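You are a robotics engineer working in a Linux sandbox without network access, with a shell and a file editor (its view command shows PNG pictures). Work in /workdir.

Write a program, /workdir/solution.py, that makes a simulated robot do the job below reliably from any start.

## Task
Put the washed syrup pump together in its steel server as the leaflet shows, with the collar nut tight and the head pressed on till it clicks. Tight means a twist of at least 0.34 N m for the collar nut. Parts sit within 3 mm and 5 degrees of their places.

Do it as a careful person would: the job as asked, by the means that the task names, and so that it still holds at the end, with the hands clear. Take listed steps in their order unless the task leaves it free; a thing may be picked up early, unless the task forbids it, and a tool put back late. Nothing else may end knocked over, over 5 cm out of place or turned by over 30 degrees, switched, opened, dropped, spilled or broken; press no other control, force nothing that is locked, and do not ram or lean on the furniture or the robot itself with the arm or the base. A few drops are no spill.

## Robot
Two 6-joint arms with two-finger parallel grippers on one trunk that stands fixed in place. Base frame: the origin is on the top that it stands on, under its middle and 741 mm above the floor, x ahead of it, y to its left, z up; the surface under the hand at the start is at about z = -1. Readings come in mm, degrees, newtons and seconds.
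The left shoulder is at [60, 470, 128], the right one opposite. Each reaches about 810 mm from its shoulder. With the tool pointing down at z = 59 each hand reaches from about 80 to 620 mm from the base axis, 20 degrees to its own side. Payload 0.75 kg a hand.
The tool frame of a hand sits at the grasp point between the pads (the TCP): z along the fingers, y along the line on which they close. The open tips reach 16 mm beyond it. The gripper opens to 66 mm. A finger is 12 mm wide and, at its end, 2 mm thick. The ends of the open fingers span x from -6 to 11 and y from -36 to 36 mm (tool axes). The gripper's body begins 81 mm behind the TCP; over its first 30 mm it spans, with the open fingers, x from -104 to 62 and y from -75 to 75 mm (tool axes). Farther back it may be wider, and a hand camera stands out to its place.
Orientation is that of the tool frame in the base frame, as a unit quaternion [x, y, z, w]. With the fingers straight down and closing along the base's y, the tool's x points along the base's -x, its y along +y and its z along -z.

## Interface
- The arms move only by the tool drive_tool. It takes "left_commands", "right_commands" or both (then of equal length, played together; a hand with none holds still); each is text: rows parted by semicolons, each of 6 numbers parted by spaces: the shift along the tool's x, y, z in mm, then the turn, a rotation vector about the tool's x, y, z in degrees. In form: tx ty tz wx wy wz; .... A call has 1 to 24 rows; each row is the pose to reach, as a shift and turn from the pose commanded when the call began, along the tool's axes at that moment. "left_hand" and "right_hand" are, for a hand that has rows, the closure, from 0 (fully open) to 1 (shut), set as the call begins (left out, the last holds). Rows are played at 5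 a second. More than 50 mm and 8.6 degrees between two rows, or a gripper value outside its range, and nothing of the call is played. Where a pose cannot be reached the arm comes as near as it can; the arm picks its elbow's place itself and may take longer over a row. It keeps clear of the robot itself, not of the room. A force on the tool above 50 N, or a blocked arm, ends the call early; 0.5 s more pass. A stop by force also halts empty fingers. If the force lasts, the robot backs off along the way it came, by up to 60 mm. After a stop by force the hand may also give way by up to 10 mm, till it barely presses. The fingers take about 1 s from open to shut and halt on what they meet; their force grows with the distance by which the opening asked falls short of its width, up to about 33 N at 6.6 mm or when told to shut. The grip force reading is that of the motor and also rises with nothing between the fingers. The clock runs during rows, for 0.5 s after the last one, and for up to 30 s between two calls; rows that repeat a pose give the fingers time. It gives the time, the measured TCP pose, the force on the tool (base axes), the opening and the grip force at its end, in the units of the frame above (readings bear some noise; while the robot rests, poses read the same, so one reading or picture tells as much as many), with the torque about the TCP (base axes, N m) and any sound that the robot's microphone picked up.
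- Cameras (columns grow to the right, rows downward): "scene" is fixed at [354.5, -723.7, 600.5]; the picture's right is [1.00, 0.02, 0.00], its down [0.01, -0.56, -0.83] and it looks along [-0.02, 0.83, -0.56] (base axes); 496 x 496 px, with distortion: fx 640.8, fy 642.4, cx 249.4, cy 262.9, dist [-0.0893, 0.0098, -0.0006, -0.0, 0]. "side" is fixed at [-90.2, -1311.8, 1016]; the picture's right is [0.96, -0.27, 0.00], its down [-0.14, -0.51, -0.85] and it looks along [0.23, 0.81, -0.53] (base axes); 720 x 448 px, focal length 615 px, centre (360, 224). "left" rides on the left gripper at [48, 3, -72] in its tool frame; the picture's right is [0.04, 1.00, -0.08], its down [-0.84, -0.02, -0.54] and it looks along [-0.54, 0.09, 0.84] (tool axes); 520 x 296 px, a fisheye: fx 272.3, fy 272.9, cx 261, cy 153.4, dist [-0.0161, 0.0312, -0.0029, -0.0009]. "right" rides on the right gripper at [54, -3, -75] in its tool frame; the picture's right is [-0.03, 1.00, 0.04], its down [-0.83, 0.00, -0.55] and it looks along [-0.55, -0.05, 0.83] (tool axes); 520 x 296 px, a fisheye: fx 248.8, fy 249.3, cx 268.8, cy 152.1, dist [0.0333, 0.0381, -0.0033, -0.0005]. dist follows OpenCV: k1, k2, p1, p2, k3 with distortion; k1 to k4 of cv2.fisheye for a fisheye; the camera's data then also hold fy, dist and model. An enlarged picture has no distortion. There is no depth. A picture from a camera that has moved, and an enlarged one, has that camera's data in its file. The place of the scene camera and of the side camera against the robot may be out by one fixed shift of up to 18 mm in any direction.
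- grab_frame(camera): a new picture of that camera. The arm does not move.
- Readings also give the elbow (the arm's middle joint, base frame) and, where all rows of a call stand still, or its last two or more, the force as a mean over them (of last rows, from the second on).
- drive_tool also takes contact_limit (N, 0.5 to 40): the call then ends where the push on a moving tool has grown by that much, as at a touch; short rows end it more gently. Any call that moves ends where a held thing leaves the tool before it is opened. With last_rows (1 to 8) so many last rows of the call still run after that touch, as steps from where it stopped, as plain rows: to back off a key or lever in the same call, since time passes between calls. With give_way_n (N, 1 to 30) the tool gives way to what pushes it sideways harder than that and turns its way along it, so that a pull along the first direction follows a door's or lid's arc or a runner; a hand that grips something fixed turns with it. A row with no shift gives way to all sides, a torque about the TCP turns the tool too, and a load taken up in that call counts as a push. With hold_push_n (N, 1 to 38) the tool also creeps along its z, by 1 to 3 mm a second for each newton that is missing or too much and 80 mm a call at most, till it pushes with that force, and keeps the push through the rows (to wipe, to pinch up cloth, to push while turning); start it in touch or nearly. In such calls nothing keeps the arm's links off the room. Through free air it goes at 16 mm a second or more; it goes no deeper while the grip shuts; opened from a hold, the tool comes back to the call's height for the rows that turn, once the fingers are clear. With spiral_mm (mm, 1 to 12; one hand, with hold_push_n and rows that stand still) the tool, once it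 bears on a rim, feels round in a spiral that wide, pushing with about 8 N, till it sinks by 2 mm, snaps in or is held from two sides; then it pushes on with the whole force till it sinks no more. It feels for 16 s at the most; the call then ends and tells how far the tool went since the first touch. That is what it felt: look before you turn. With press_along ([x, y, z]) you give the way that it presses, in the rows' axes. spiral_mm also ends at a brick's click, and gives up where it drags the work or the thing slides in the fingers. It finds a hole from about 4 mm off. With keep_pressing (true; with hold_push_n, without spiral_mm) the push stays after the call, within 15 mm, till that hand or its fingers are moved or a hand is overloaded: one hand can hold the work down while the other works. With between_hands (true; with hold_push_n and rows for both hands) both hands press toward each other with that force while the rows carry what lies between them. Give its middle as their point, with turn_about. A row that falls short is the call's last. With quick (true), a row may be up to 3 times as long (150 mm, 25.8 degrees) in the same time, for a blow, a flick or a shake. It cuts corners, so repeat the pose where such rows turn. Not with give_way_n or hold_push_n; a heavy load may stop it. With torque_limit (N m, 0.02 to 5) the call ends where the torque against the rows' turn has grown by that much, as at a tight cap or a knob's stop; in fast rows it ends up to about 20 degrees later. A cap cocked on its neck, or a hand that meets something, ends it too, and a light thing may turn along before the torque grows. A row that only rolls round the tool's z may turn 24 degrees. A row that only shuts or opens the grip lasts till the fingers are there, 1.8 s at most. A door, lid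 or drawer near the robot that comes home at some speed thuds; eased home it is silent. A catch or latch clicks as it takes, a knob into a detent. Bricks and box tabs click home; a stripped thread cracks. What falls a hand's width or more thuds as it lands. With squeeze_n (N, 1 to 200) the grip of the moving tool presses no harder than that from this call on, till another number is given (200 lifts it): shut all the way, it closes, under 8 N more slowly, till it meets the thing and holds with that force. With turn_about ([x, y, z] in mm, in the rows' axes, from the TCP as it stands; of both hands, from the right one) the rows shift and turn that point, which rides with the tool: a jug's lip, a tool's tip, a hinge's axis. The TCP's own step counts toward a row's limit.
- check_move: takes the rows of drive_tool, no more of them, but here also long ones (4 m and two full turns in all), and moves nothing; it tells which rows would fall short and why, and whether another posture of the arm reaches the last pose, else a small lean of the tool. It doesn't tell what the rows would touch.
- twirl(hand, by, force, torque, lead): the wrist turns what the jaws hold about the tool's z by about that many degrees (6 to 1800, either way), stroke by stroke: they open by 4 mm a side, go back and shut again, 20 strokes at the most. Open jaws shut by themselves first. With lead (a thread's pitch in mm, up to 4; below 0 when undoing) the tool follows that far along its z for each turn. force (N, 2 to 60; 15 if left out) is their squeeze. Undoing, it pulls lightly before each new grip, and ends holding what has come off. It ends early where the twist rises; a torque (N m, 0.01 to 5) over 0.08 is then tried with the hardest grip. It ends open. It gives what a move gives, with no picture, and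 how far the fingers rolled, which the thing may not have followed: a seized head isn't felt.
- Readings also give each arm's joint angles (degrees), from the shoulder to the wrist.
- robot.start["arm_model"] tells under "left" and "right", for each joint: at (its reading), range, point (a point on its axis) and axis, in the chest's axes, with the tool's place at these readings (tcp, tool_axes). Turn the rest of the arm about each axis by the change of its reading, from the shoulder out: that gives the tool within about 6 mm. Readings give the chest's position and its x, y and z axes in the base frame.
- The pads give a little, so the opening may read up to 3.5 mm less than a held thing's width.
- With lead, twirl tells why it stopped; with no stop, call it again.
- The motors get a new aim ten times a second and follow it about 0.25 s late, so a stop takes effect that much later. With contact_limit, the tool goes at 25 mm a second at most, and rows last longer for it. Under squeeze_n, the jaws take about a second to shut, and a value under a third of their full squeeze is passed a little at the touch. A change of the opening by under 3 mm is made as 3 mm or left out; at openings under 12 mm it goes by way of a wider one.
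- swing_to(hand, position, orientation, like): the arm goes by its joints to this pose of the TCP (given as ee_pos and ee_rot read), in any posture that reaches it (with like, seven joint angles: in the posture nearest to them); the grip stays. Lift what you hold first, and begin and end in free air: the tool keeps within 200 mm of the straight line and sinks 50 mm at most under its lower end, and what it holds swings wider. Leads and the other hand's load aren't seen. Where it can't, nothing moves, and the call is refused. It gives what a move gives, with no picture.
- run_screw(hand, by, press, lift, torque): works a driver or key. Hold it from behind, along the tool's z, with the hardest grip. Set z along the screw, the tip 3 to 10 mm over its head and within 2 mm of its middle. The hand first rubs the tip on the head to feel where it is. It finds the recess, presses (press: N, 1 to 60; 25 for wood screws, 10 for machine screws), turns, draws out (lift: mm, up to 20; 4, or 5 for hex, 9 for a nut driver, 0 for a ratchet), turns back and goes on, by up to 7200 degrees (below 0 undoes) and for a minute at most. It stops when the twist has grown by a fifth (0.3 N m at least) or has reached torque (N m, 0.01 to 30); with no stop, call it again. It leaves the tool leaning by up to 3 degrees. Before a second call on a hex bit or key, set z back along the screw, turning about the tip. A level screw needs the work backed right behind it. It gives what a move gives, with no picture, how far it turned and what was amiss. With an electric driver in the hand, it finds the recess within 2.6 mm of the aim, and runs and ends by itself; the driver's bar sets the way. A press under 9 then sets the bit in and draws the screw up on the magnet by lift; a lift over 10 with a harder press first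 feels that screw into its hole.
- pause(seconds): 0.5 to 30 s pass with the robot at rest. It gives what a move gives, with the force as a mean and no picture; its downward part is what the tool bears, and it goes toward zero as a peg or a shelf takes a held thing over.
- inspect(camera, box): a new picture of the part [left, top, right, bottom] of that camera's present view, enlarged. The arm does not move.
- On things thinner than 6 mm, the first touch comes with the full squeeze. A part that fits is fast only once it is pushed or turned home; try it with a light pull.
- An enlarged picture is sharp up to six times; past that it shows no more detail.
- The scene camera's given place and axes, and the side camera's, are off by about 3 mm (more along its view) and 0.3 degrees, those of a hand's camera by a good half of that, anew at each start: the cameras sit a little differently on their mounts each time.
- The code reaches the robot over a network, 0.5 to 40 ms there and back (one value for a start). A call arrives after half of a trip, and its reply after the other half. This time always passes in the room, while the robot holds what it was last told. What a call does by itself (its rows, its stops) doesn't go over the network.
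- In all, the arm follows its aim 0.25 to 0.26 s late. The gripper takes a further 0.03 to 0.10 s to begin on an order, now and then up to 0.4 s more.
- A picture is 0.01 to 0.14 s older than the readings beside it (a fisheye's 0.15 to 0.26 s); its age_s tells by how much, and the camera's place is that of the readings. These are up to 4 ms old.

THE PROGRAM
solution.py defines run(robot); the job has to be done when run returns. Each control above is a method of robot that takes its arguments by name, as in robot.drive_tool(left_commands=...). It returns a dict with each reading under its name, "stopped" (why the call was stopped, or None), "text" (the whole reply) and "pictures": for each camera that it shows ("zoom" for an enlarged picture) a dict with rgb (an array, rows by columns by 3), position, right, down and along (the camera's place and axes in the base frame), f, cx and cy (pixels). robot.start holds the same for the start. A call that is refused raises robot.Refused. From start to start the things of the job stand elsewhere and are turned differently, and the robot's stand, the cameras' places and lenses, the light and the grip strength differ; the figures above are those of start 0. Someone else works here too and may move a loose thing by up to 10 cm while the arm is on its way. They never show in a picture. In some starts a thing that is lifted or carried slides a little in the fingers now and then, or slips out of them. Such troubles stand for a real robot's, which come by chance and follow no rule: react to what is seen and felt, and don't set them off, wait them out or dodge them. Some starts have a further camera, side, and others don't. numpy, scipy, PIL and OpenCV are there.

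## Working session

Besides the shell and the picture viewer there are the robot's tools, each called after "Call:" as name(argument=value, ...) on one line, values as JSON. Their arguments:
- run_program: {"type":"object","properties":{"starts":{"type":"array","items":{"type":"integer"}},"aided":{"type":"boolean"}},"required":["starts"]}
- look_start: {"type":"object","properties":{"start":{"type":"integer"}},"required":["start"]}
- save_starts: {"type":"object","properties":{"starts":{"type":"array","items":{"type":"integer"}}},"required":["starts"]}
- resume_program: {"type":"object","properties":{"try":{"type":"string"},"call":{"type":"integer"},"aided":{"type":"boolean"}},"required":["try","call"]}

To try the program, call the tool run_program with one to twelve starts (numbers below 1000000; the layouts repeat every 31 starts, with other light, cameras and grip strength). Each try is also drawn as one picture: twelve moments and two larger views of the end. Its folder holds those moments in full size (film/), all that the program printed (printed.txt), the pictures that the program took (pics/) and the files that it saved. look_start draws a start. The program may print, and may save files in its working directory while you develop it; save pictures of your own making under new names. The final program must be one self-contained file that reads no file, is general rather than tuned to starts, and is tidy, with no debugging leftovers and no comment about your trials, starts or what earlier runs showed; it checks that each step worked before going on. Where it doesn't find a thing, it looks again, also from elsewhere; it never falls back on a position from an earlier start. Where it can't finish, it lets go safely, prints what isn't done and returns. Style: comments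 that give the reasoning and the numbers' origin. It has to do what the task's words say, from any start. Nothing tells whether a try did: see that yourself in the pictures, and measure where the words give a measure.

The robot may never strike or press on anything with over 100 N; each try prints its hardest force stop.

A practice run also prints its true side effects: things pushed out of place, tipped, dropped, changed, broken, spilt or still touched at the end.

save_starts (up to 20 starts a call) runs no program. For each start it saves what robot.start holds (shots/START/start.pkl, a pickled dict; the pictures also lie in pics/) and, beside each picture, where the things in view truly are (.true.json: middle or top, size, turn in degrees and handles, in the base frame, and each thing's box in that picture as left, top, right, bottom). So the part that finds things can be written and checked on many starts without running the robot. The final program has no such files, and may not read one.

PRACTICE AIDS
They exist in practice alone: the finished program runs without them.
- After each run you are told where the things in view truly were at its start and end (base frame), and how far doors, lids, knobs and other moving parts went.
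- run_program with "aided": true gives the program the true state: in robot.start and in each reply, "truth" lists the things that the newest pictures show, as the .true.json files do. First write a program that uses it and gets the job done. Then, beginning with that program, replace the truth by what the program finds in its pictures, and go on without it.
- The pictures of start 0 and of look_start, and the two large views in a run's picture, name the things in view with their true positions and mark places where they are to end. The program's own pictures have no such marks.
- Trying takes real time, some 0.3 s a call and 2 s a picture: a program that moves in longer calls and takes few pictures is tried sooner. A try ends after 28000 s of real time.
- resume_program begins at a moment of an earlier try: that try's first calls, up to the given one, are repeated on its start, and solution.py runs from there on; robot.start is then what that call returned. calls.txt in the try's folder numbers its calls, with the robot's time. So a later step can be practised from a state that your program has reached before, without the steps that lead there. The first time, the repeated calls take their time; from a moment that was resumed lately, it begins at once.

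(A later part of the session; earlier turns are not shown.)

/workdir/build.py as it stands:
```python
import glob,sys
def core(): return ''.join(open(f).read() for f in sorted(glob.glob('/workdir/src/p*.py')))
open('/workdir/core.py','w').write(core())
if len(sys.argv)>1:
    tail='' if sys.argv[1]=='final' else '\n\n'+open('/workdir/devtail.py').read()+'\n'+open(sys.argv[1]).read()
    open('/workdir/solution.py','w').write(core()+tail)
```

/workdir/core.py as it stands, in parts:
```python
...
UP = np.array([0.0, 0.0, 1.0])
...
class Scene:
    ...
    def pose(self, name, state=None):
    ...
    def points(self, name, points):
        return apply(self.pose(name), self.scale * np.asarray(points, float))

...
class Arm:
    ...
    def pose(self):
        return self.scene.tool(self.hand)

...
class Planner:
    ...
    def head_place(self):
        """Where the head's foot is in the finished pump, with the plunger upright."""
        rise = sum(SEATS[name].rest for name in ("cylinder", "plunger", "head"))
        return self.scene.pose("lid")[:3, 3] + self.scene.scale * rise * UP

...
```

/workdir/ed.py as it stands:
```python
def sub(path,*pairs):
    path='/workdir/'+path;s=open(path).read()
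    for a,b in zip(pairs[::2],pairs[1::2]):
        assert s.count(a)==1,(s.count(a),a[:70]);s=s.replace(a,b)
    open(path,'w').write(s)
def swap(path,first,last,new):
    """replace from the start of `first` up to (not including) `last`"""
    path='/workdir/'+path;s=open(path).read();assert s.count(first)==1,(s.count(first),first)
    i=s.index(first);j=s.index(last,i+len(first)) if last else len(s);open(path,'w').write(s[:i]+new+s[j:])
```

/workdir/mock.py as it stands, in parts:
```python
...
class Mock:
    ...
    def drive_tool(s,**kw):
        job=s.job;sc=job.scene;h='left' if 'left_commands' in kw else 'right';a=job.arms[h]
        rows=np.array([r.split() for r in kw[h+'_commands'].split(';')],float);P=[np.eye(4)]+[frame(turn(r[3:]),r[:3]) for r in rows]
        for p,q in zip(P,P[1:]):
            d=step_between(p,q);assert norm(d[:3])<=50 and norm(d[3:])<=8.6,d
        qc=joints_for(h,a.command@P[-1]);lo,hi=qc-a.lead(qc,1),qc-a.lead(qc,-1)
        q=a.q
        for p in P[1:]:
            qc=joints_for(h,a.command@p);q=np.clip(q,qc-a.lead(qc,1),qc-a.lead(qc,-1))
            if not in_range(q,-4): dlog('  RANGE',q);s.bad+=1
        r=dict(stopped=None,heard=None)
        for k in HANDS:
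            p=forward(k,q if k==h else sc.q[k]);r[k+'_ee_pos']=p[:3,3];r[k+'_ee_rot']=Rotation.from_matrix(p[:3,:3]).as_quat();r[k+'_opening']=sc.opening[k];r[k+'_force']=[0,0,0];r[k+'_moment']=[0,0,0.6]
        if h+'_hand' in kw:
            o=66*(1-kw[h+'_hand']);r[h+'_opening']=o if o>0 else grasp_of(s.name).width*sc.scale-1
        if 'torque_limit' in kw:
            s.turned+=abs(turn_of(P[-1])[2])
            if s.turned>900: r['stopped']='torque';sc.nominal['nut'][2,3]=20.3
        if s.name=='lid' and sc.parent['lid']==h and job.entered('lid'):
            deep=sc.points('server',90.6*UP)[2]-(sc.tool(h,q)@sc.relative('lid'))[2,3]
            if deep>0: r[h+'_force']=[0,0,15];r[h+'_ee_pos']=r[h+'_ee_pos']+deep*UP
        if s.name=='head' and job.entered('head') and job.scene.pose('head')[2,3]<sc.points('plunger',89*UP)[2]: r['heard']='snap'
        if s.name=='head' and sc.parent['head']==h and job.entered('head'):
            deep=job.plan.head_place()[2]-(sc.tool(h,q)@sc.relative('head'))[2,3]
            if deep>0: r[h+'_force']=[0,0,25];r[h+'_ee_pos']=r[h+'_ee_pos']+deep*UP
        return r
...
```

```bash
cd /workdir && cat src/p6_find.py; cat devtail.py
```

```text
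# ---------------------------------------------------------------------------------------------
# Looking: finding the parts, and what else stands on the table
# ---------------------------------------------------------------------------------------------

# Each shape's colour, and points of it that show that colour however it is turned.
LOOKS = {
    "server": ("dark", circle(30, 97, 8)), "closed": ("plain", circle(45, 100, 12)),
    "lid": ("plain", circle(45, 10, 12)), "cylinder": ("plain", np.linspace(10 * UP, 95 * UP, 8)),
    "ball": ("busy", circle(3, 6.35, 6)), "spring": ("busy", np.vstack([circle(8, 12, 5), circle(8, 32, 5)])),
    "plunger": ("plain", np.linspace(5 * UP, 95 * UP, 8)), "nut": ("dark", circle(19, 22, 8)),
    "ring": ("red", circle(11, 12, 8)), "head": ("orange", circle(14, 28, 8)),
}
# Plain parts come first: they correct the camera's place, and their pixels need no other explanation.
PLAIN_PARTS = ("server", "head", "ring", "nut", "lid", "cylinder", "plunger")
FAINT_PARTS = ("spring", "inlet ball", "outlet ball")


class View:
    """A whole picture of a camera, with its pixels sorted by colour.

    Colours count against the green table's own, which takes out the camera's cast.
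    """

    def __init__(self, scene, picture, table_tone=None):
        self.scene, self.picture = scene, picture
        blurred = cv2.GaussianBlur(picture.rgb.astype(np.float32), (0, 0), 1.0)
        red, green, blue = np.log(blurred + 4).transpose(2, 0, 1)
        tones = np.dstack([red - green, blue - green, green])
        self.table_tone = self.commonest_green(tones) if table_tone is None else table_tone
        redder, bluer, lighter = (tones - self.table_tone).transpose(2, 0, 1)
        # Grey and white things are about 0.12 redder than the table. Mirrors show by contrast alone.
        contrast = cv2.morphologyEx(green, cv2.MORPH_GRADIENT, np.ones((3, 3)))
        self.table = ((abs(redder) < 0.055) & (abs(bluer) < 0.08) & (lighter > -0.7) & (contrast < 0.09)
                      & (blurred.min(axis=2) < 240))
        plain = ~self.table & (abs(redder - 0.1) < 0.22) & (abs(bluer - 0.05) < 0.3)
        self.colours = {"plain": plain, "dark": plain & (lighter < -0.2), "pale": plain & (lighter > -0.3),
                        "busy": plain & (contrast > 0.06), "red": (redder > 0.35) & (bluer > -0.3),
                        "orange": (redder > 0.18) & (bluer < -0.1)}

    def commonest_green(self, tones):
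        points = table_grid((100, -400), (450, 400), 8, self.scene.table).reshape(-1, 3)
        pixels = self.pixels(points[~self.scene.hidden(self.picture, points)])
        tones = self.picture.lookup(tones, pixels[self.picture.holds(pixels)])
        return np.median(tones[tones[:, 0] <= np.percentile(tones[:, 0], 60)], axis=0)

    def pixels(self, points):
        return self.picture.project(apply(inverse(self.scene.eye(self.picture)), points))

    def shows(self, mask, points):
        pixels = self.pixels(points)
        return self.picture.holds(pixels, 1) & self.picture.lookup(mask, pixels)

    def likely_spots(self, name, kind):
        """Spots on the table where the colours suit a part, and how well."""
        scene, shape, (colour, body) = self.scene, SHAPES[kind], LOOKS[kind]
        mask, body = self.colours[colour], scene.scale * body
        spots = table_grid((50, -640), (700, 640), np.clip(shape.radius / 8, 1.5, 4), scene.table).reshape(-1, 3)
        spots = spots[self.shows(mask, spots + body[0]) | self.shows(mask, spots + body[len(body) // 2])]
        inside = self.shows(mask, spots[:, None] + body).mean(axis=1)
        # A real part has table round its foot; one printed on a leaflet has not.
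        around = self.shows(self.table, spots[:, None] + circle(shape.girth + 8, 0, 16)).mean(axis=1)
        keep = (inside > 0.6) & (around > 0.15)
        keep[keep] = ~scene.hidden(self.picture, spots[keep] + body.mean(axis=0), scene.stack(name))
        for other, parent in scene.parent.items():
            if parent == "table" and other != name:
                keep &= norm(spots - scene.pose(other)[:3, 3], axis=1) > 0.9 * (shape.girth + shape_of(other).girth)
        return spots[keep], (inside + around)[keep] / 2

    def outline_scores(self, shape, spots, yaw):
        """For a part at each of some nearby spots, how much of its outline lies on edges."""
        eye, axes, middle = self.scene.eye(self.picture), rot_z(yaw), spots.mean(axis=0)
        points, tangents, _ = shape.edges((eye[:3, 3] - middle) @ axes / self.scene.scale)
        every = slice(None, None, len(points) // 60 + 1)
        points, tangents = self.scene.scale * points[every] @ axes.T, tangents[every] @ axes.T
        normals = self.picture.normals(apply(inverse(eye), middle + points), tangents @ eye[:3, :3])
        pixels = self.picture.project(apply(inverse(eye), spots[:, None] + points))
        return (self.picture.holds(pixels)
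                * np.exp(-0.5 * (self.picture.edge_distance(pixels, normals) / 1.5) ** 2)).mean(axis=1)

    def sightings(self, name):
        """Where a part seems to stand: (score, pose), the likeliest first."""
        kind = "closed" if len(self.scene.stack(name)) > 1 else name.split()[-1]
        shape, (spots, merit), found = SHAPES[kind], self.likely_spots(name, kind), []
        yaws = np.arange(0, shape.period, 5) if shape.period and name in PLAIN_PARTS else [0]
        tiles = np.floor(spots[:, :2] / 60) @ (1, 100)   # within a tile the same edges show
        for tile, yaw in itertools.product(np.unique(tiles), yaws):
            near = spots[tiles == tile]
            scores = 0.4 * merit[tiles == tile] + 0.6 * self.outline_scores(shape, near, yaw)
            found += [(scores[k], yaw, *near[k]) for k in np.argsort(-scores)[:40] if scores[k] > 0.55]
        best = []
        for score, yaw, *place in sorted(found, reverse=True):
            if len(best) < 4 and all(norm(pose[:3, 3] - place) > 2 * shape.girth for _, pose in best):
                best.append((score, frame(rot_z(yaw), place)))
        return best


def widened(cells, steps):
    """A mask grown by that many cells, or shrunk if they are below zero."""
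    if steps < 0:
        return ~widened(~cells, -steps)
    return cv2.distanceTransform(np.uint8(~cells), cv2.DIST_L2, 5) <= steps


class Relief:
    """The height of all that stands on the table besides the pump's parts."""

    CELL, LOW, HIGH = 5.0, (0, -760), (860, 760)
    SMALL, TALL = 110, 295   # no other thing, and no leaflet, is higher
    SLANT = 17.0             # a leaflet's face leans back by this much

    def __init__(self, scene, views):
        self.grid = grid = table_grid(self.LOW, self.HIGH, self.CELL, scene.table)
        bare = np.any([view.shows(view.table, grid) for view in views], axis=0)
        covered, pale = np.zeros_like(bare), np.zeros(bare.shape)
        for view in views:
            explained = widened(scene.hidden(view.picture, grid.reshape(-1, 3)).reshape(bare.shape), 2.5)
            covered |= view.shows(~view.table, grid) & ~explained & ~bare
            # Glare makes a coloured thing pale in a view or two, so pale takes 2 in 5 views.
            pale += ~explained * (0.6 * view.shows(view.colours["pale"], grid) - 0.4 * view.shows(~view.colours["pale"], grid))
        covered &= widened(widened(covered, -1), 1.5)   # specks are deep shadow
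        # A thing is no higher than the lowest line of sight that passes over it to the table.
        levels = np.arange(self.CELL, self.SMALL + 1, self.CELL)
        clear = np.any([view.shows(view.table, grid[covered][:, None] + levels[:, None] * UP) for view in views], axis=0)
        clear[:, -1] = True
        self.heights = np.zeros(bare.shape)
        self.heights[covered] = levels[clear.argmax(axis=1)]
        # Only a leaflet covers a pale patch 150 mm wide. Its corners lie 21 cells from that core.
        core = widened(widened(widened((pale > 0) & ~bare, 4), -4) & ~bare, -15) & (grid[..., 0] > 350)
        self.raise_leaflets(widened(core, 24) & widened(widened(~bare, -1.5), 2.5) & ~bare, bare)
        self.clear(scene)

    def raise_leaflets(self, cells, bare):
        """They stand upright all round, but slant back from a straight side of over 300 mm."""
        points, border = self.grid[cells], self.grid[cells & np.roll(bare, 1, axis=0)]
        heights = np.full(len(points), float(self.TALL))
        for _ in range(3):
            sides = []
            for yaw in np.arange(-70, 70, 0.5):
                depths = border @ rot_z(yaw)[:, 0]
                on_line = abs(depths[:, None] - depths) < self.CELL
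                sides += [(row.sum(), yaw, row) for row in on_line[np.argsort(on_line.sum(axis=1))[-1:]]]
            if not sides:
                break
            _, yaw, on_line = max(sides, key=lambda side: side[0])
            side, local = border[on_line] @ rot_z(yaw), points @ rot_z(yaw)
            border = border[~on_line]
            if len(np.unique(side[:, 1] // 10)) > 30:
                depths = local[:, 0] - side[:, 0].mean() + self.CELL
                behind = (depths > -self.CELL) & (abs(local[:, 1, None] - side[:, 1]).min(axis=1) < 30)
                heights[behind] = np.clip(depths[behind] / np.tan(np.radians(self.SLANT)), 10, heights[behind])
        self.heights[cells] = heights

    def clear(self, scene):
        """Leave out the parts that are known by now, and work out the distances."""
        for name, parent in scene.parent.items():
            if parent == "table":
                local = apply(inverse(scene.pose(name)), self.grid.reshape(-1, 3)) / scene.scale
                gaps = np.min([shape_of(name).distance(local + z * UP) for z in (8, 20)], axis=0)
                self.heights[gaps.reshape(self.heights.shape) < 9] = 0
        solid = self.heights[..., None] > np.arange(0, self.TALL + 70, self.CELL)
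        self.field = self.CELL * np.where(solid, 0.5 - distance_transform_edt(solid),
                                          distance_transform_edt(~solid) - 0.5).astype(np.float32)

    def distance(self, points):
        return map_coordinates(self.field, ((points - self.grid[0, 0]) / self.CELL).T, order=1, mode="nearest")


class Eyes:
    """Takes the pictures and feeds them to the filter."""

    def __init__(self, robot, scene):
        self.robot, self.scene, self.table_tones = robot, scene, {}
        self.lenses = {camera: Picture(camera, data) for camera, data in robot.start["pictures"].items()}
        for hand in HANDS:
            scene.see(self.lenses[hand], hand)   # the fingers tell how the camera sits on its bracket

    def view(self, camera):
        data = self.robot.grab_frame(camera=camera)["pictures"][camera]
        view = View(self.scene, Picture(camera, data, self.scene.q.get(camera)), self.table_tones.get(camera))
        self.table_tones[camera] = view.table_tone
        return view

    def zoom(self, camera, points, margin=8):
        """An enlarged picture that holds these points, or None if the camera does not see them."""
        lens = self.lenses[camera]
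        pixels = lens.project(apply(inverse(self.scene.eye(lens)), points))
        pixels = pixels[lens.holds(pixels, -25)]
        if not len(pixels):
            return None
        middle = (pixels.min(axis=0) + pixels.max(axis=0)) / 2
        half = max(np.ptp(pixels, axis=0).max() / 2 + margin, lens.size[0] / 12)   # sharp up to six times
        low, high = np.maximum(middle - half, 0), np.minimum(middle + half, lens.size)
        reply = self.robot.inspect(camera=camera, box=[int(v) for v in (*low, *high)])
        return Picture(camera, reply["pictures"]["zoom"])

    def skin(self, *names):
        return np.vstack([self.scene.points(name, shape_of(name).skin) for name in names])

    def top_seen(self, hand, pose, name):
        """How many edge samples of a part's top the hand's camera would see from a pose."""
        scene, lens, now = self.scene, self.lenses[hand], self.scene.q[hand]
        scene.q[hand] = scene.joints_at(hand, pose)
        points = apply(scene.eye(lens), scene.samples(lens, name, scene.state)[1])
        scene.q[hand] = now
        return np.sum(points[:, 2] > self.skin(name)[:, 2].max() - 5)

    def doubt_grip(self, name, times=1.0):
        """A held part may slide between the pads and turn about their axis."""
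        middle = grasp_of(name).height * self.scene.scale * UP
        self.scene.loosen(name, times * np.array([1.0, 0.1, 1.0, 0.7, 2.0, 1.0]), middle)

    def insist(self, picture, name):
        """Fit a part. If it is not quite where expected, allow for a knock or a slide."""
        scene, before = self.scene, self.scene.snapshot()
        fit = scene.see(picture, name)
        if fit.sure or fit.samples < 50:
            return fit
        first = scene.snapshot()
        scene.revert(before)
        if scene.parent[name] in HANDS:
            self.doubt_grip(name, 4)
        elif scene.parent[name] == "table":
            scene.loosen(name, [6, 6, 0, 0, 0, 10 if name in PLAIN_PARTS else 90])
        else:
            scene.shaken(4)
            scene.loosen(name, [1, 1, 5, 2, 2, 5])
        second = scene.see(picture, name)
        if second.sure:
            return second
        scene.revert(first)
        return fit

    def see_all(self, picture, named=()):
        """Fit the named parts and the plain ones that show as well, those with most edges first."""
        scene = self.scene
        counts = {name: len(scene.samples(picture, name, scene.state)[1])
                  for name in scene.parent if name in PLAIN_PARTS or name in named}
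        return {name: self.insist(picture, name) if name in named else scene.see(picture, name)
                for name in sorted(counts, key=lambda name: (name in FAINT_PARTS, -counts[name]))
                if counts[name] >= 40 or name in named}

    def look(self, camera, *names, points=None, margin=10):
        """Fit parts in an enlarged picture of them, or of these points."""
        picture = self.zoom(camera, self.skin(*names) if points is None else points, margin)
        return dict.fromkeys(names, Fit()) if picture is None else self.see_all(picture, names)

    def stands_in(self, picture, name):
        """Whether a part surely shows. Of the server, the parts in it count too."""
        scene = self.scene
        if name in PLAIN_PARTS:
            return any(scene.see(picture, part).sure for part in scene.stack(name) if part in PLAIN_PARTS)
        # A bolt's head looks like a ball, but has no table close round it.
        view = View(scene, picture, self.table_tones[picture.camera])
        return (scene.see(picture, name).sure
                and view.shows(view.table, scene.points(name, circle(shape_of(name).girth + 4, 6))).mean() > 0.2)

    def confirm(self, view, name, pose, anew):
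        """Check a sighting in an enlarged picture, and keep it if it holds."""
        scene, picture, before = self.scene, view.picture, self.scene.snapshot()
        pixel = view.pixels(pose[:3, 3] + scene.scale * shape_of(name).height / 2 * UP)
        twins = [other for other in FAINT_PARTS if other != name and shape_of(other) is shape_of(name)]
        if any(scene.parent.get(twin) == "table" and scene.sighted(picture, twin, pixel).surprise < 3 for twin in twins):
            return False
        if anew:
            yaw = heading(pose[:, 0])
            if name == "server" and name in scene.parent:   # keep its sides as they were counted
                yaw = heading(scene.pose(name)[:, 0]) + wrap(yaw - heading(scene.pose(name)[:, 0]), 90)
            scene.put(name, "table", frame(rot_z(yaw), (*pose[:2, 3], 0)), [150, 150, 0, 0, 0, 5 if name in PLAIN_PARTS else 90])
        guess = scene.sighted(picture, name, pixel)
        if guess.surprise < 4:
            scene.state, scene.spread = guess.state, guess.spread
            enlarged = self.zoom(picture.camera, self.skin(name))
            if enlarged is not None and self.stands_in(enlarged, name):
                return True
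        scene.revert(before)
        return False

    def search(self, view, missing):
        """Look for the missing parts, and strike those found off the list. The others correct the map."""
        scene = self.scene
        for name in (*PLAIN_PARTS, *FAINT_PARTS):
            if name in missing:
                if any(self.confirm(view, name, pose, True) for _, pose in view.sightings(name)):
                    missing.remove(name)
            elif name in PLAIN_PARTS and scene.parent.get(name) == "table":
                if not view.picture.holds(scene.middle_in(view.picture, name)[0]):
                    continue
                if scene.doubt_in(view.picture, name) < 4:
                    scene.see(view.picture, name)
                else:
                    any(self.confirm(view, name, pose, False) for _, pose in view.sightings(name))
# ---- dev only ----
import pickle, sys, time, os
sys.path.insert(0, '/workdir')
np.set_printoptions(precision=2, suppress=True, linewidth=200)
def dlog(*a):
    with open('dev.txt','a') as f: print(*a,file=f)
class Logged:
    def __init__(s, robot):
        s.robot, s.start, s.Refused, s.n = robot, robot.start, robot.Refused, 0
        s.f = open('log.pkl', 'wb'); s.last = robot.start; s.put('start', {}, robot.start)
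    def put(s, name, kw, r):
        r = dict(r)
        if r.get('pictures'):
            r['pictures'] = {k: dict(p, rgb=cv2.imencode('.png', np.asarray(p['rgb']))[1]) for k, p in r['pictures'].items()}
        pickle.dump((name, kw, r), s.f); s.f.flush()
    def __getattr__(s, name):
        def call(**kw):
            s.n += 1
            try: r = getattr(s.robot, name)(**kw)
            except s.Refused as e:
                s.put(name, kw, {'refused': str(e)}); raise
            s.put(name, kw, r); s.last = r
            if r.get('heard') or r.get('stopped'): dlog(f'#{s.n} heard',r.get('heard'),'stopped',(r.get('stopped') or '')[:110])
            return r
        return call
NAME={'syrup server':'server','server lid':'lid','pump cylinder':'cylinder','pump spring':'spring','pump plunger':'plunger','collar nut':'nut','portion ring':'ring','pump head':'head'}
def tr(robot,name):
    k={v:k for k,v in NAME.items()}.get(name,'valve ball')
    return [(t['centre'],t['yaw'],t['tilt'],t['foot_top_z']) for t in robot.last.get('truth',[]) if t['name']==k]
def terr(robot,name,pose):
    return min([norm((np.array(c)+(rot_z(y)@[0,24,0] if name=='head' else 0)-pose[:3,3])[:2]) for c,y,_,_ in tr(robot,name)],default=999)
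def overlay(scene,picture,r,n):
    im=picture.rgb.copy()
    for k in r:
        o,P,N,c=scene.samples(picture,k,scene.state if r[k] or r[k].state is None else r[k].state)
        if not len(P): continue
        u=picture.project(P);d,f=picture.nearest_edge(u,N,2.0)
        for a,ok in zip(u,f&(abs(d)<1.3)): cv2.circle(im,tuple(int(v) for v in np.round(a*8)),7,((0,255,0) if r[k] else (255,255,0)) if ok else (255,0,255),-1,cv2.LINE_AA,3)
    cv2.imwrite(f'v{n:04d}.jpg',im[...,::-1],[1,92])
LAST={}
_see=Scene.see
def see(self,picture,name):
    f=_see(self,picture,name);LAST.update(fit=f,picture=picture);return f
Scene.see=see
_see_all=Eyes.see_all
def see_all(self,picture,named=()):
    r=_see_all(self,picture,named);n=self.robot.n
    dlog(f'  #{n}',picture.camera[0],' '.join(f"{k[:3]}:{100*f.share:.0f}/{f.samples}/{f.surprise:.1f}{'' if f else '!'}" for k,f in r.items() if f.samples or k in named))
    overlay(self.scene,picture,r,n);return r
Eyes.see_all=see_all
_confirm=Eyes.confirm
def confirm(self,view,name,pose,anew):
    LAST.clear();e=terr(self.robot,name,pose);r=_confirm(self,view,name,pose,anew);f=LAST.get('fit',Fit())
    sc=[a for a,p in view.cache if p is pose]
    dlog(f'  #{self.robot.n} confirm',view.picture.camera,name.replace(' ','_'),int(anew),f'score {sc[0]:.2f} err {e:.0f} share {f.share:.2f} n {f.samples} sur {f.surprise:.1f}',r)
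    if LAST and r: overlay(self.scene,LAST['picture'],{name:f},self.robot.n)
    return r
Eyes.confirm=confirm
_sightings=View.sightings
def sightings(self,name):
    self.cache=_sightings(self,name);return self.cache
View.sightings=sightings
class _P(pickle.Pickler):
    def persistent_id(s,o):
        if isinstance(o,Logged): return 'robot'
        if isinstance(o,type) and globals().get(o.__name__) is o and o.__module__==Job.__module__: return o.__name__
def save(job,tag):
    """checkpoint for resume_program"""
    import gzip
    with gzip.open(f'ck_{tag}.pkl','wb',1) as f: _P(f).dump(job)
    dlog('CK',tag,'call',ROBOT[0].n)
def restore(robot,path):
    import glob,gzip
    R=robot and Logged(robot)
    class U(pickle.Unpickler):
        def persistent_load(s,k): return R if k=='robot' else globals()[k]
    job=U(gzip.open(glob.glob('/workdir/runs/'+path)[0])).load()
    if R:
        for a in job.arms.values(): a.reply=robot.start
    return job
def relief_picture(job,path='relief.png'):
    r=job.plan.clutter;im=cv2.applyColorMap(np.uint8(np.sqrt(r.heights/300)*255),cv2.COLORMAP_TURBO);im=cv2.resize(im,None,fx=2.5,fy=2.5,interpolation=0)
    for n in job.scene.parent:
        for p in (job.eyes.skin(n)-r.grid[0,0]+2.5)/2: im[int(p[0]),int(p[1])]=255
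    cv2.imwrite(path,im[::-1,::-1])
def _trace(cls,name,show=lambda s,a,r:''):
    f=getattr(cls,name)
    def g(self,*a,**k):
        t=time.process_time()
        try: r=f(self,*a,**k)
        except Trouble as e: dlog(f'#{ROBOT[0].n}',name,'raised',repr(e)[:120]);raise
        dlog(f'#{ROBOT[0].n}',name,*[x for x in a if isinstance(x,str)],show(self,a,r),f'cpu{time.process_time()-t:.0f}' if time.process_time()-t>8 else '');return r
    setattr(cls,name,g)
ROBOT=[None]
_li=Logged.__init__
def li(s,robot): _li(s,robot);ROBOT[0]=s
Logged.__init__=li
def _rel(job,n):
    p=inverse(job.scene.pose('server'))@job.scene.pose(n)
    return f"z {job.scene.relative(n)[2,3]:.1f} off {p[:2,3]} tilt {tilt_of(p):.1f} yaw {wrap(heading(p[:,0]),90):.1f}"
def _off(job,n):
    d=job.scene.points(n,SEATS[n].lip*UP)-job.plan.entry_place(n,SEATS[n].lip)
    return rot_z(job.arm.yaw).T@d
_trace(Planner,'server_shift',lambda s,a,r:r)
for _n in('direct','relay','spot_for','stroke'): _trace(Planner,_n,lambda s,a,r:r and [np.round(x).tolist() if not isinstance(x,str) else x for x in r])
_trace(Arm,'press',lambda s,a,r:f"firm {r} miss {s.miss(a[0],(0,0,0))} F {s.reply[s.hand+'_force']}")
_trace(Job,'take',lambda s,a,r:f"open {s.arm.opening} lean/twist {np.round(s.lean_and_twist(a[0]),1)} mid {apply(s.scene.relative(a[0]),grasp_of(a[0]).height*s.scene.scale*UP)}")
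_trace(Job,'check_mouth',lambda s,a,r:f"off {_off(s,a[1])} tilt {tilt_of(s.scene.pose(a[1])):.1f}")
_trace(Job,'regrip_nut',lambda s,a,r:_rel(s,'nut')+f" server {heading(s.scene.pose('server')[:,0]):.1f} open {s.arm.opening}")
_trace(Job,'check_seat',lambda s,a,r:_rel(s,a[0])+f" seated {s.seated(a[0])} TRUE {tr(ROBOT[0],a[0])}")
_trace(Job,'twist_home',lambda s,a,r:f"M {s.arm.reply[s.arm.hand+'_moment']}")
for _n in('make_room','slide_server','set_down','find','enter','twist_home','press_on_top','fetch','seat'): _trace(Job,_n,lambda s,a,r:'' if r is None else r)
_recover=Job.recover
def recover(self,trouble):
    name=self.scene.held_by(self.arm.hand)
    print(f'#{ROBOT[0].n}',name,'TROUBLE',str(trouble)[:90]);dlog('TROUBLE',name,trouble);_recover(self,trouble)
Job.recover=recover
_install=Job.install
def install(self,name):
    save(self,name.replace(' ',''))
    if name=='lid': relief_picture(self);print('missing',[n for n in PARTS if n not in self.scene.parent]) if len(self.scene.parent)<10 else 0
    _install(self,name)
    if name=='head': print('DONE calls',ROBOT[0].n,'cpu',round(time.process_time()),_rel(self,'head'))
Job.install=install
def go_on(robot,path,name):
    job=restore(robot,f"{path}/ck_{name.replace(' ','')}.pkl")
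    for n in PARTS[PARTS.index(name):]: job.install(n)
    job.leave()
```

```bash
cd /workdir && cat src/p3_filter.py
```

```text
# ---------------------------------------------------------------------------------------------
# The filter: where everything is, and how wrong the arms and cameras read
# ---------------------------------------------------------------------------------------------

PARTS = ("server", "lid", "cylinder", "inlet ball", "spring", "plunger", "nut", "ring",
         "outlet ball", "head")   # in the leaflet's order


def shape_of(name):
    return SHAPES[name.split()[-1]]


class Fit:
    """How well a part's outline lay on a picture: the share of its samples that met an edge."""

    def __init__(self, share=0.0, samples=0, surprise=0.0, state=None, spread=None, shape=Shape):
        self.share, self.samples, self.surprise = share, samples, surprise
        self.state, self.spread = state, spread
        # It takes less to correct a part where it is expected than to tell it from all other things.
        self.fair = bool(samples >= 20 and share >= 0.75 * shape.SURE and surprise < 5)
        self.sure = bool(samples >= 50 and share >= shape.SURE and surprise < 5)

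    def __bool__(self):
        return self.fair


class Scene:
    """An extended Kalman filter over small corrections to all poses."""

    # Standard deviations. Those of the cameras and arms follow the task's description.
    ARM_DOUBT = {"joints": [0.8, 1, 1, 3, 3, 3], "sag": [0.8] * 3, "base": [7] * 3 + [0.4] * 3,
                 "tip": [2.5] * 3, "local": [0.7] * 3 + [0.15] * 3, "mount": [1.3] * 3 + [0.2] * 3}
    LOCAL_RANGE = 150.0   # travel after which the unexplained rest of an arm's error is new

    def __init__(self, start):
        doubts = {"scale": [0.025], "table": [6.0], "scene": [9] * 3 + [0.3] * 3, "side": [9] * 3 + [0.3] * 3}
        doubts.update({(hand, key): doubt for hand in HANDS for key, doubt in self.ARM_DOUBT.items()})
        doubts.update({name: [0] * 6 for name in PARTS})
        ends = np.cumsum([len(doubt) for doubt in doubts.values()])
        self.slot = {key: np.arange(end - len(doubt), end) for (key, doubt), end in zip(doubts.items(), ends)}
        self.state = np.zeros(ends[-1])
        self.state[self.slot["scale"]], self.state[self.slot["table"]] = 0.985, -4.0
        self.spread = np.diag(np.concatenate(list(doubts.values())) ** 2.0)
        self.parent, self.nominal = {}, {}   # a part rests on "table", on a part, or is in a hand
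        self.q = {hand: joints_for(hand, read_pose(start, hand)) for hand in HANDS}
        self.opening = {hand: start[hand + "_opening"] for hand in HANDS}
        self.mount = {hand: inverse(read_pose(start, hand)) @ Picture(hand, start["pictures"][hand]).given
                      for hand in HANDS}
        self.random = np.random.default_rng(0)

    # ----- poses -----

    def value(self, key, state=None):
        return (self.state if state is None else state)[self.slot[key]]

    @property
    def scale(self):
        return self.value("scale")[0]

    @property
    def table(self):
        return self.value("table")[0]

    def tool(self, hand, q=None, state=None):
        """Where the tool truly is when the motors read q."""
        q = self.q[hand] if q is None else q
        joints, sag, base, tip, local = (self.value((hand, key), state)
                                         for key in ("joints", "sag", "base", "tip", "local"))
        true = q + joints
        levers = np.sin(np.radians([q[1] + UPPER_ARM_SKEW, q[1] + q[2], q[1] + q[2] + q[4]]))
        true[[1, 2, 4]] += sag * levers
        foot = frame(position=SHOULDER[hand])
        return nudged(nudged(foot, base) @ inverse(foot) @ forward(hand, true) @ frame(position=tip), local)

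    def joints_at(self, hand, pose):
        """The motor readings at which the tool is truly at the pose."""
        read = pose
        for _ in range(3):
            q = joints_for(hand, read)
            read = forward(hand, q) @ inverse(self.tool(hand, q)) @ pose
        return joints_for(hand, read)

    def eye(self, picture, state=None):
        if picture.camera in HANDS:
            mount = nudged(self.mount[picture.camera], self.value((picture.camera, "mount"), state))
            return self.tool(picture.camera, picture.q, state) @ mount
        return nudged(picture.given, self.value(picture.camera, state))

    def relative(self, name, state=None):
        """A part's pose on its parent."""
        return nudged(self.nominal[name], self.value(name, state))

    def pose(self, name, state=None):
        if name in HANDS:
            return self.tool(name, state=state)
        pose, parent = self.relative(name, state), self.parent[name]
        if parent == "table":
            return shifted(pose, self.value("table", state) * UP)
        if parent not in HANDS:
            pose[:3, 3] *= self.value("scale", state)
        return self.pose(parent, state) @ pose

    def points(self, name, points):
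        return apply(self.pose(name), self.scale * np.asarray(points, float))

    def stack(self, name):
        """A part and all that rests on it."""
        return [name] + [top for rider, parent in self.parent.items() if parent == name for top in self.stack(rider)]

    def held_by(self, hand):
        return next((name for name, parent in self.parent.items() if parent == hand), None)

    # ----- changes -----

    def put(self, name, parent, pose, doubt, pivot=(0, 0, 0)):
        """Place a part anew. Its doubts are shifts and turns about the pivot, in the parent's axes."""
        slot = self.slot[name]
        self.parent[name], self.nominal[name] = parent, pose
        self.state[slot] = self.spread[slot, :] = self.spread[:, slot] = 0
        self.loosen(name, doubt, pivot)

    def loosen(self, name, doubt, pivot=(0, 0, 0)):
        modes = np.eye(6)
        lever = self.relative(name)[:3, :3] @ -np.asarray(pivot, float)
        modes[:3, 3:] = np.radians(np.cross(np.eye(3), lever).T)
        modes = modes * doubt
        if not shape_of(name).period:   # a round part's turn about its axis cannot be seen
            axis = self.relative(name)[:3, 2]
            modes[3:] -= np.outer(axis, axis @ modes[3:])
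        self.spread[np.ix_(self.slot[name], self.slot[name])] += modes @ modes.T

    def pin(self, name, height):
        """Learn from a part's lying flat and centred at this height on its parent, within its play."""
        slot = self.slot[name][:5]
        seat = frame(rot_z(heading(self.relative(name)[:, 0])), height * UP)
        gain = self.spread[:, slot] @ np.linalg.inv(self.spread[np.ix_(slot, slot)] + np.diag([0.4, 0.4, 0.3, 0.1, 0.1]) ** 2)
        self.state = self.state + gain @ step_between(self.relative(name), seat)[:5]
        self.spread = self.spread - gain @ self.spread[slot]

    def shaken(self, times=1.0):
        """After a touch, the server may have slid and its parts lie anywhere within their play."""
        for name, play, pivot in (("server", [1, 1, 0, 0, 0, 1.5], 0), ("lid", [0.2, 0.2, 0, 0, 0, 0.3], 0),
                                  ("cylinder", [0.15, 0.15, 0, 0, 0, 0], 0), ("ring", [0.4, 0.4, 0, 0, 0, 0], 0),
                                  ("plunger", [0.2, 0.2, 0.3, 1.2, 1.2, 0], 30)):
            if name in self.stack("server"):
                self.loosen(name, np.multiply(play, times if name == "server" else min(times, 2)), pivot * UP)

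    def forget(self, name):
        self.parent.pop(name, None)

    def swap(self, one, other):
        for entries in (self.slot, self.parent, self.nominal):
            entries.update({b: entries.pop(a) for a, b in ((one, other), (other, one)) if a in entries})

    def snapshot(self):
        return self.state.copy(), self.spread.copy(), dict(self.parent), dict(self.nominal)

    def revert(self, snapshot):
        self.state, self.spread, self.parent, self.nominal = (item.copy() for item in snapshot)

    def moved(self, hand, q):
        """Take a new reading. The farther the arm went, the less its local error is known."""
        step = step_between(forward(hand, self.q[hand]), forward(hand, q))
        kept = np.exp(-(norm(step[:3]) + 2 * norm(step[3:]) + 0.3) / self.LOCAL_RANGE)
        slot = self.slot[hand, "local"]
        self.state[slot] *= kept
        self.spread[slot, :] *= kept
        self.spread[:, slot] *= kept
        self.spread[slot, slot] += (1 - kept ** 2) * np.square(self.ARM_DOUBT["local"])
        self.q[hand] = q

    # ----- pictures -----

    def in_camera(self, picture, name, state):
        """Pose in the camera's frame and scale of a part, or of a hand's fingers."""
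        scale = 1.0 if name in HANDS else self.value("scale", state)[0]
        return inverse(self.eye(picture, state)) @ self.pose(name, state), scale

    def sensitivity(self, picture, name):
        """How that pose (6 rows) and scale (1 row) change with the state."""
        owners, link = {"scale", "table", picture.camera}, name
        while link is not None:
            owners.add(link)
            link = self.parent.get(link)
        pose, scale = self.in_camera(picture, name, self.state)
        rows = np.zeros((7, len(self.state)))
        for key, slot in self.slot.items():
            if (key[0] if isinstance(key, tuple) else key) in owners:
                for index in slot:
                    state = self.state.copy()
                    state[index] += 1e-3
                    other, other_scale = self.in_camera(picture, name, state)
                    rows[:, index] = np.r_[step_between(pose, other), other_scale / scale - 1] / 1e-3
        return rows

    def hidden(self, picture, points, but=(), state=None):
        """Whether other parts or the camera's own fingers stand before points in the base frame."""
        eye = self.eye(picture, state)[:3, 3]
        hidden = np.zeros(len(points), bool)
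        for other in self.parent:
            if other not in but:
                back = inverse(self.pose(other, state))
                hidden |= shape_of(other).hides(apply(back, eye) / self.scale,
                                                apply(back, points) / self.scale, Shape.SKIN)
        if picture.camera in HANDS and picture.camera not in but:
            back = inverse(self.tool(picture.camera, picture.q, state))
            hidden |= fingers_hide(apply(back, eye), apply(back, points), self.opening[picture.camera])
        return hidden

    def samples(self, picture, name, state):
        """The visible edge samples in the camera's frame: origin, points, normals, curve numbers."""
        pose, scale = self.in_camera(picture, name, state)
        if name in HANDS:
            points, tangents, curves = finger_edges(self.opening[name])
        else:
            lifted = name.endswith("ball") and self.parent[name] != "table"
            shape = SHAPES["lifted ball"] if lifted else shape_of(name)
            points, tangents, curves = shape.edges(inverse(pose)[:3, 3] / scale)
        points = apply(pose, scale * points)
        seen = picture.holds(picture.project(points))
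        seen[seen] = ~self.hidden(picture, apply(self.eye(picture, state), points[seen]), (name,), state)
        points = points[seen]
        return pose[:3, 3], points, picture.normals(points, tangents[seen] @ pose[:3, :3].T), curves[seen]

    def coarse_step(self, picture, origin, points, normals, doubt):
        """The best of many poses drawn from the doubt, narrowed down round by round."""
        pick = self.random.permutation(len(points))[:130]
        points, normals = points[pick], normals[pick]
        values, vectors = np.linalg.eigh(doubt)
        root = vectors * np.sqrt(np.maximum(values, 0))
        # Order the modes by how far they move the outline, in pixels.
        _, reach, modes = np.linalg.svd(pixel_rates(picture, origin, points).reshape(-1, 7) @ root,
                                        full_matrices=False)
        reach, root = reach / np.sqrt(len(points)), root @ modes.T
        if reach[0] < 0.8:
            return np.zeros(7)
        tolerance = max(2.0, reach[0] / 6)
        draws = 1.4 * self.random.standard_normal((int(np.clip(150 * reach[0], 600, 5000)), 7))
        for _ in range(int(np.log(tolerance / 1.5) / np.log(1.5)) + 3):
            steps = draws @ root.T
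            turns = Rotation.from_rotvec(steps[:, 3:6], degrees=True).as_matrix() * (1 + steps[:, 6, None, None])
            pixels = picture.project((points - origin) @ turns.transpose(0, 2, 1) + origin + steps[:, None, :3])
            score = (np.exp(-0.5 * (picture.edge_distance(pixels, normals) / tolerance) ** 2).mean(axis=1)
                     - 0.004 * (draws ** 2).sum(axis=1))
            best = draws[np.argsort(-score)[:60]]
            jitter = np.minimum(0.5, 0.8 * tolerance / (reach + 1e-9))
            draws = np.vstack([best, best.repeat(20, axis=0) + jitter * self.random.standard_normal((1200, 7))])
            tolerance = max(1.3, tolerance / 1.5)
        return root @ best[0]

    def fit(self, picture, name):
        """Lay a part's outline on the picture, without changing the filter yet."""
        origin, points, normals, _ = self.samples(picture, name, self.state)
        if len(points) < 20:
            return Fit()
        rows = self.sensitivity(picture, name)
        cross = self.spread @ rows.T
        doubt = rows @ cross
        units = np.array([1, 1, 1, 1, 1, 1, 0.01])
        weight = np.linalg.inv(doubt + np.diag(1e-6 * units ** 2))
        state = self.state + cross @ weight @ self.coarse_step(picture, origin, points, normals, doubt)
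        shape = Shape if name in HANDS else shape_of(name)
        rough = shape.ROUGH * picture.data["f"] / np.median(norm(points, axis=1))
        for reach in max(1.3, 1.3 * rough) * np.array([3.0, 2.3, 1.9, 1.55, 1.55]):
            origin, points, normals, curves = self.samples(picture, name, state)
            if len(points) < 20:
                return Fit()
            offsets, found = picture.nearest_edge(picture.project(points), normals, reach)
            rates = np.einsum("ni,nik->nk", normals, pixel_rates(picture, origin, points))
            # A curve errs as a whole (by its roughness and 0.4 px of blur), so however many
            # samples it has, it counts as six at most.
            weights = found * np.minimum(1, 6 / np.bincount(curves)[curves]) / (0.4 ** 2 + rough ** 2)
            weights = weights / (1 + (2.5 * offsets / reach) ** 2)
            information = rates.T @ (weights[:, None] * rates)
            gain = cross @ np.linalg.inv(np.eye(7) + information @ doubt)
            state = self.state + gain @ (rates.T @ (weights * offsets) + information @ rows @ (state - self.state))
        step = rows @ (state - self.state)
        spread = self.spread - gain @ information @ cross.T
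        return Fit(np.mean(found & (abs(offsets) < reach / 1.55)), len(points), np.sqrt(step @ weight @ step),
                   state, (spread + spread.T) / 2, shape)

    def fit_any_turn(self, picture, name):
        """The best fit from eight turns about the part's axis."""
        before, index, fits = self.snapshot(), self.slot[name][5], []
        for angle in range(-180, 180, 45):
            self.state[index] = angle
            self.spread[index, :] = self.spread[:, index] = 0
            self.spread[index, index] = 20 ** 2
            fits.append(self.fit(picture, name))
        self.revert(before)
        return max(fits, key=lambda fit: (bool(fit), fit.share))

    def see(self, picture, name):
        """Fit a part and, if its outline is there, learn from it."""
        any_turn = name in PARTS and self.spread.diagonal()[self.slot[name][5]] > 45 ** 2
        fit = (self.fit_any_turn if any_turn else self.fit)(picture, name)
        if fit:
            self.state, self.spread = fit.state, fit.spread
        return fit

    def middle_in(self, picture, name):
        """The pixel of a part's middle, and how it changes with the state."""
        pose, scale = self.in_camera(picture, name, self.state)
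        middle = apply(pose, [scale * shape_of(name).height / 2 * UP])
        return picture.project(middle)[0], pixel_rates(picture, pose[:3, 3], middle)[0] @ self.sensitivity(picture, name)

    def doubt_in(self, picture, name):
        """By how many pixels a part may lie off its expected place in a picture."""
        rows = self.middle_in(picture, name)[1]
        return np.sqrt(np.trace(rows @ self.spread @ rows.T))

    def sighted(self, picture, name, pixel):
        """What follows if a part's middle shows at this pixel, give or take two."""
        expected, rows = self.middle_in(picture, name)
        cross, miss = self.spread @ rows.T, pixel - expected
        weight = np.linalg.inv(rows @ cross + 2.0 ** 2 * np.eye(2))
        return Fit(surprise=np.sqrt(miss @ weight @ miss), state=self.state + cross @ weight @ miss,
                   spread=self.spread - cross @ weight @ cross.T)


def pixel_rates(picture, origin, points):
    """Pixel motion of points per mm of shift, degree of turn and unit of growth about the origin."""
    arms = points - origin
    motions = [*np.eye(3), *(np.radians(np.cross(axis, arms)) for axis in np.eye(3)), arms]
    pixels = picture.project(points)
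    return np.stack([(picture.project(points + 1e-3 * motion) - pixels) / 1e-3 for motion in motions], -1)
```

```bash
cd /workdir && python3 - <<'E'
from ed import *
sub('mock.py',"job.scene.pose('head')[2,3]<sc.points('plunger',89*UP)[2]","job.scene.pose('head')[2,3]<job.plan.head_place()[2]+1")
E
time python3 mock.py 031_start32; python3 build.py full.py; cat full.py; free -m; nproc
```

```text
DONE calls 503 cpu 113 z 91.0 off [0. 0.] tilt 0.0 yaw -0.0
031_start32 bad 0 t 112 relays [] ['left [0, 35.0, -145.0]']
_run=run
def run(robot): _run(Logged(robot))
               total        used        free      shared  buff/cache   available
Mem:            3984         342        3598          13         271        3642
Swap:              0           0           0
2
real	1m52.856s
user	1m52.747s
sys	0m0.244s
```

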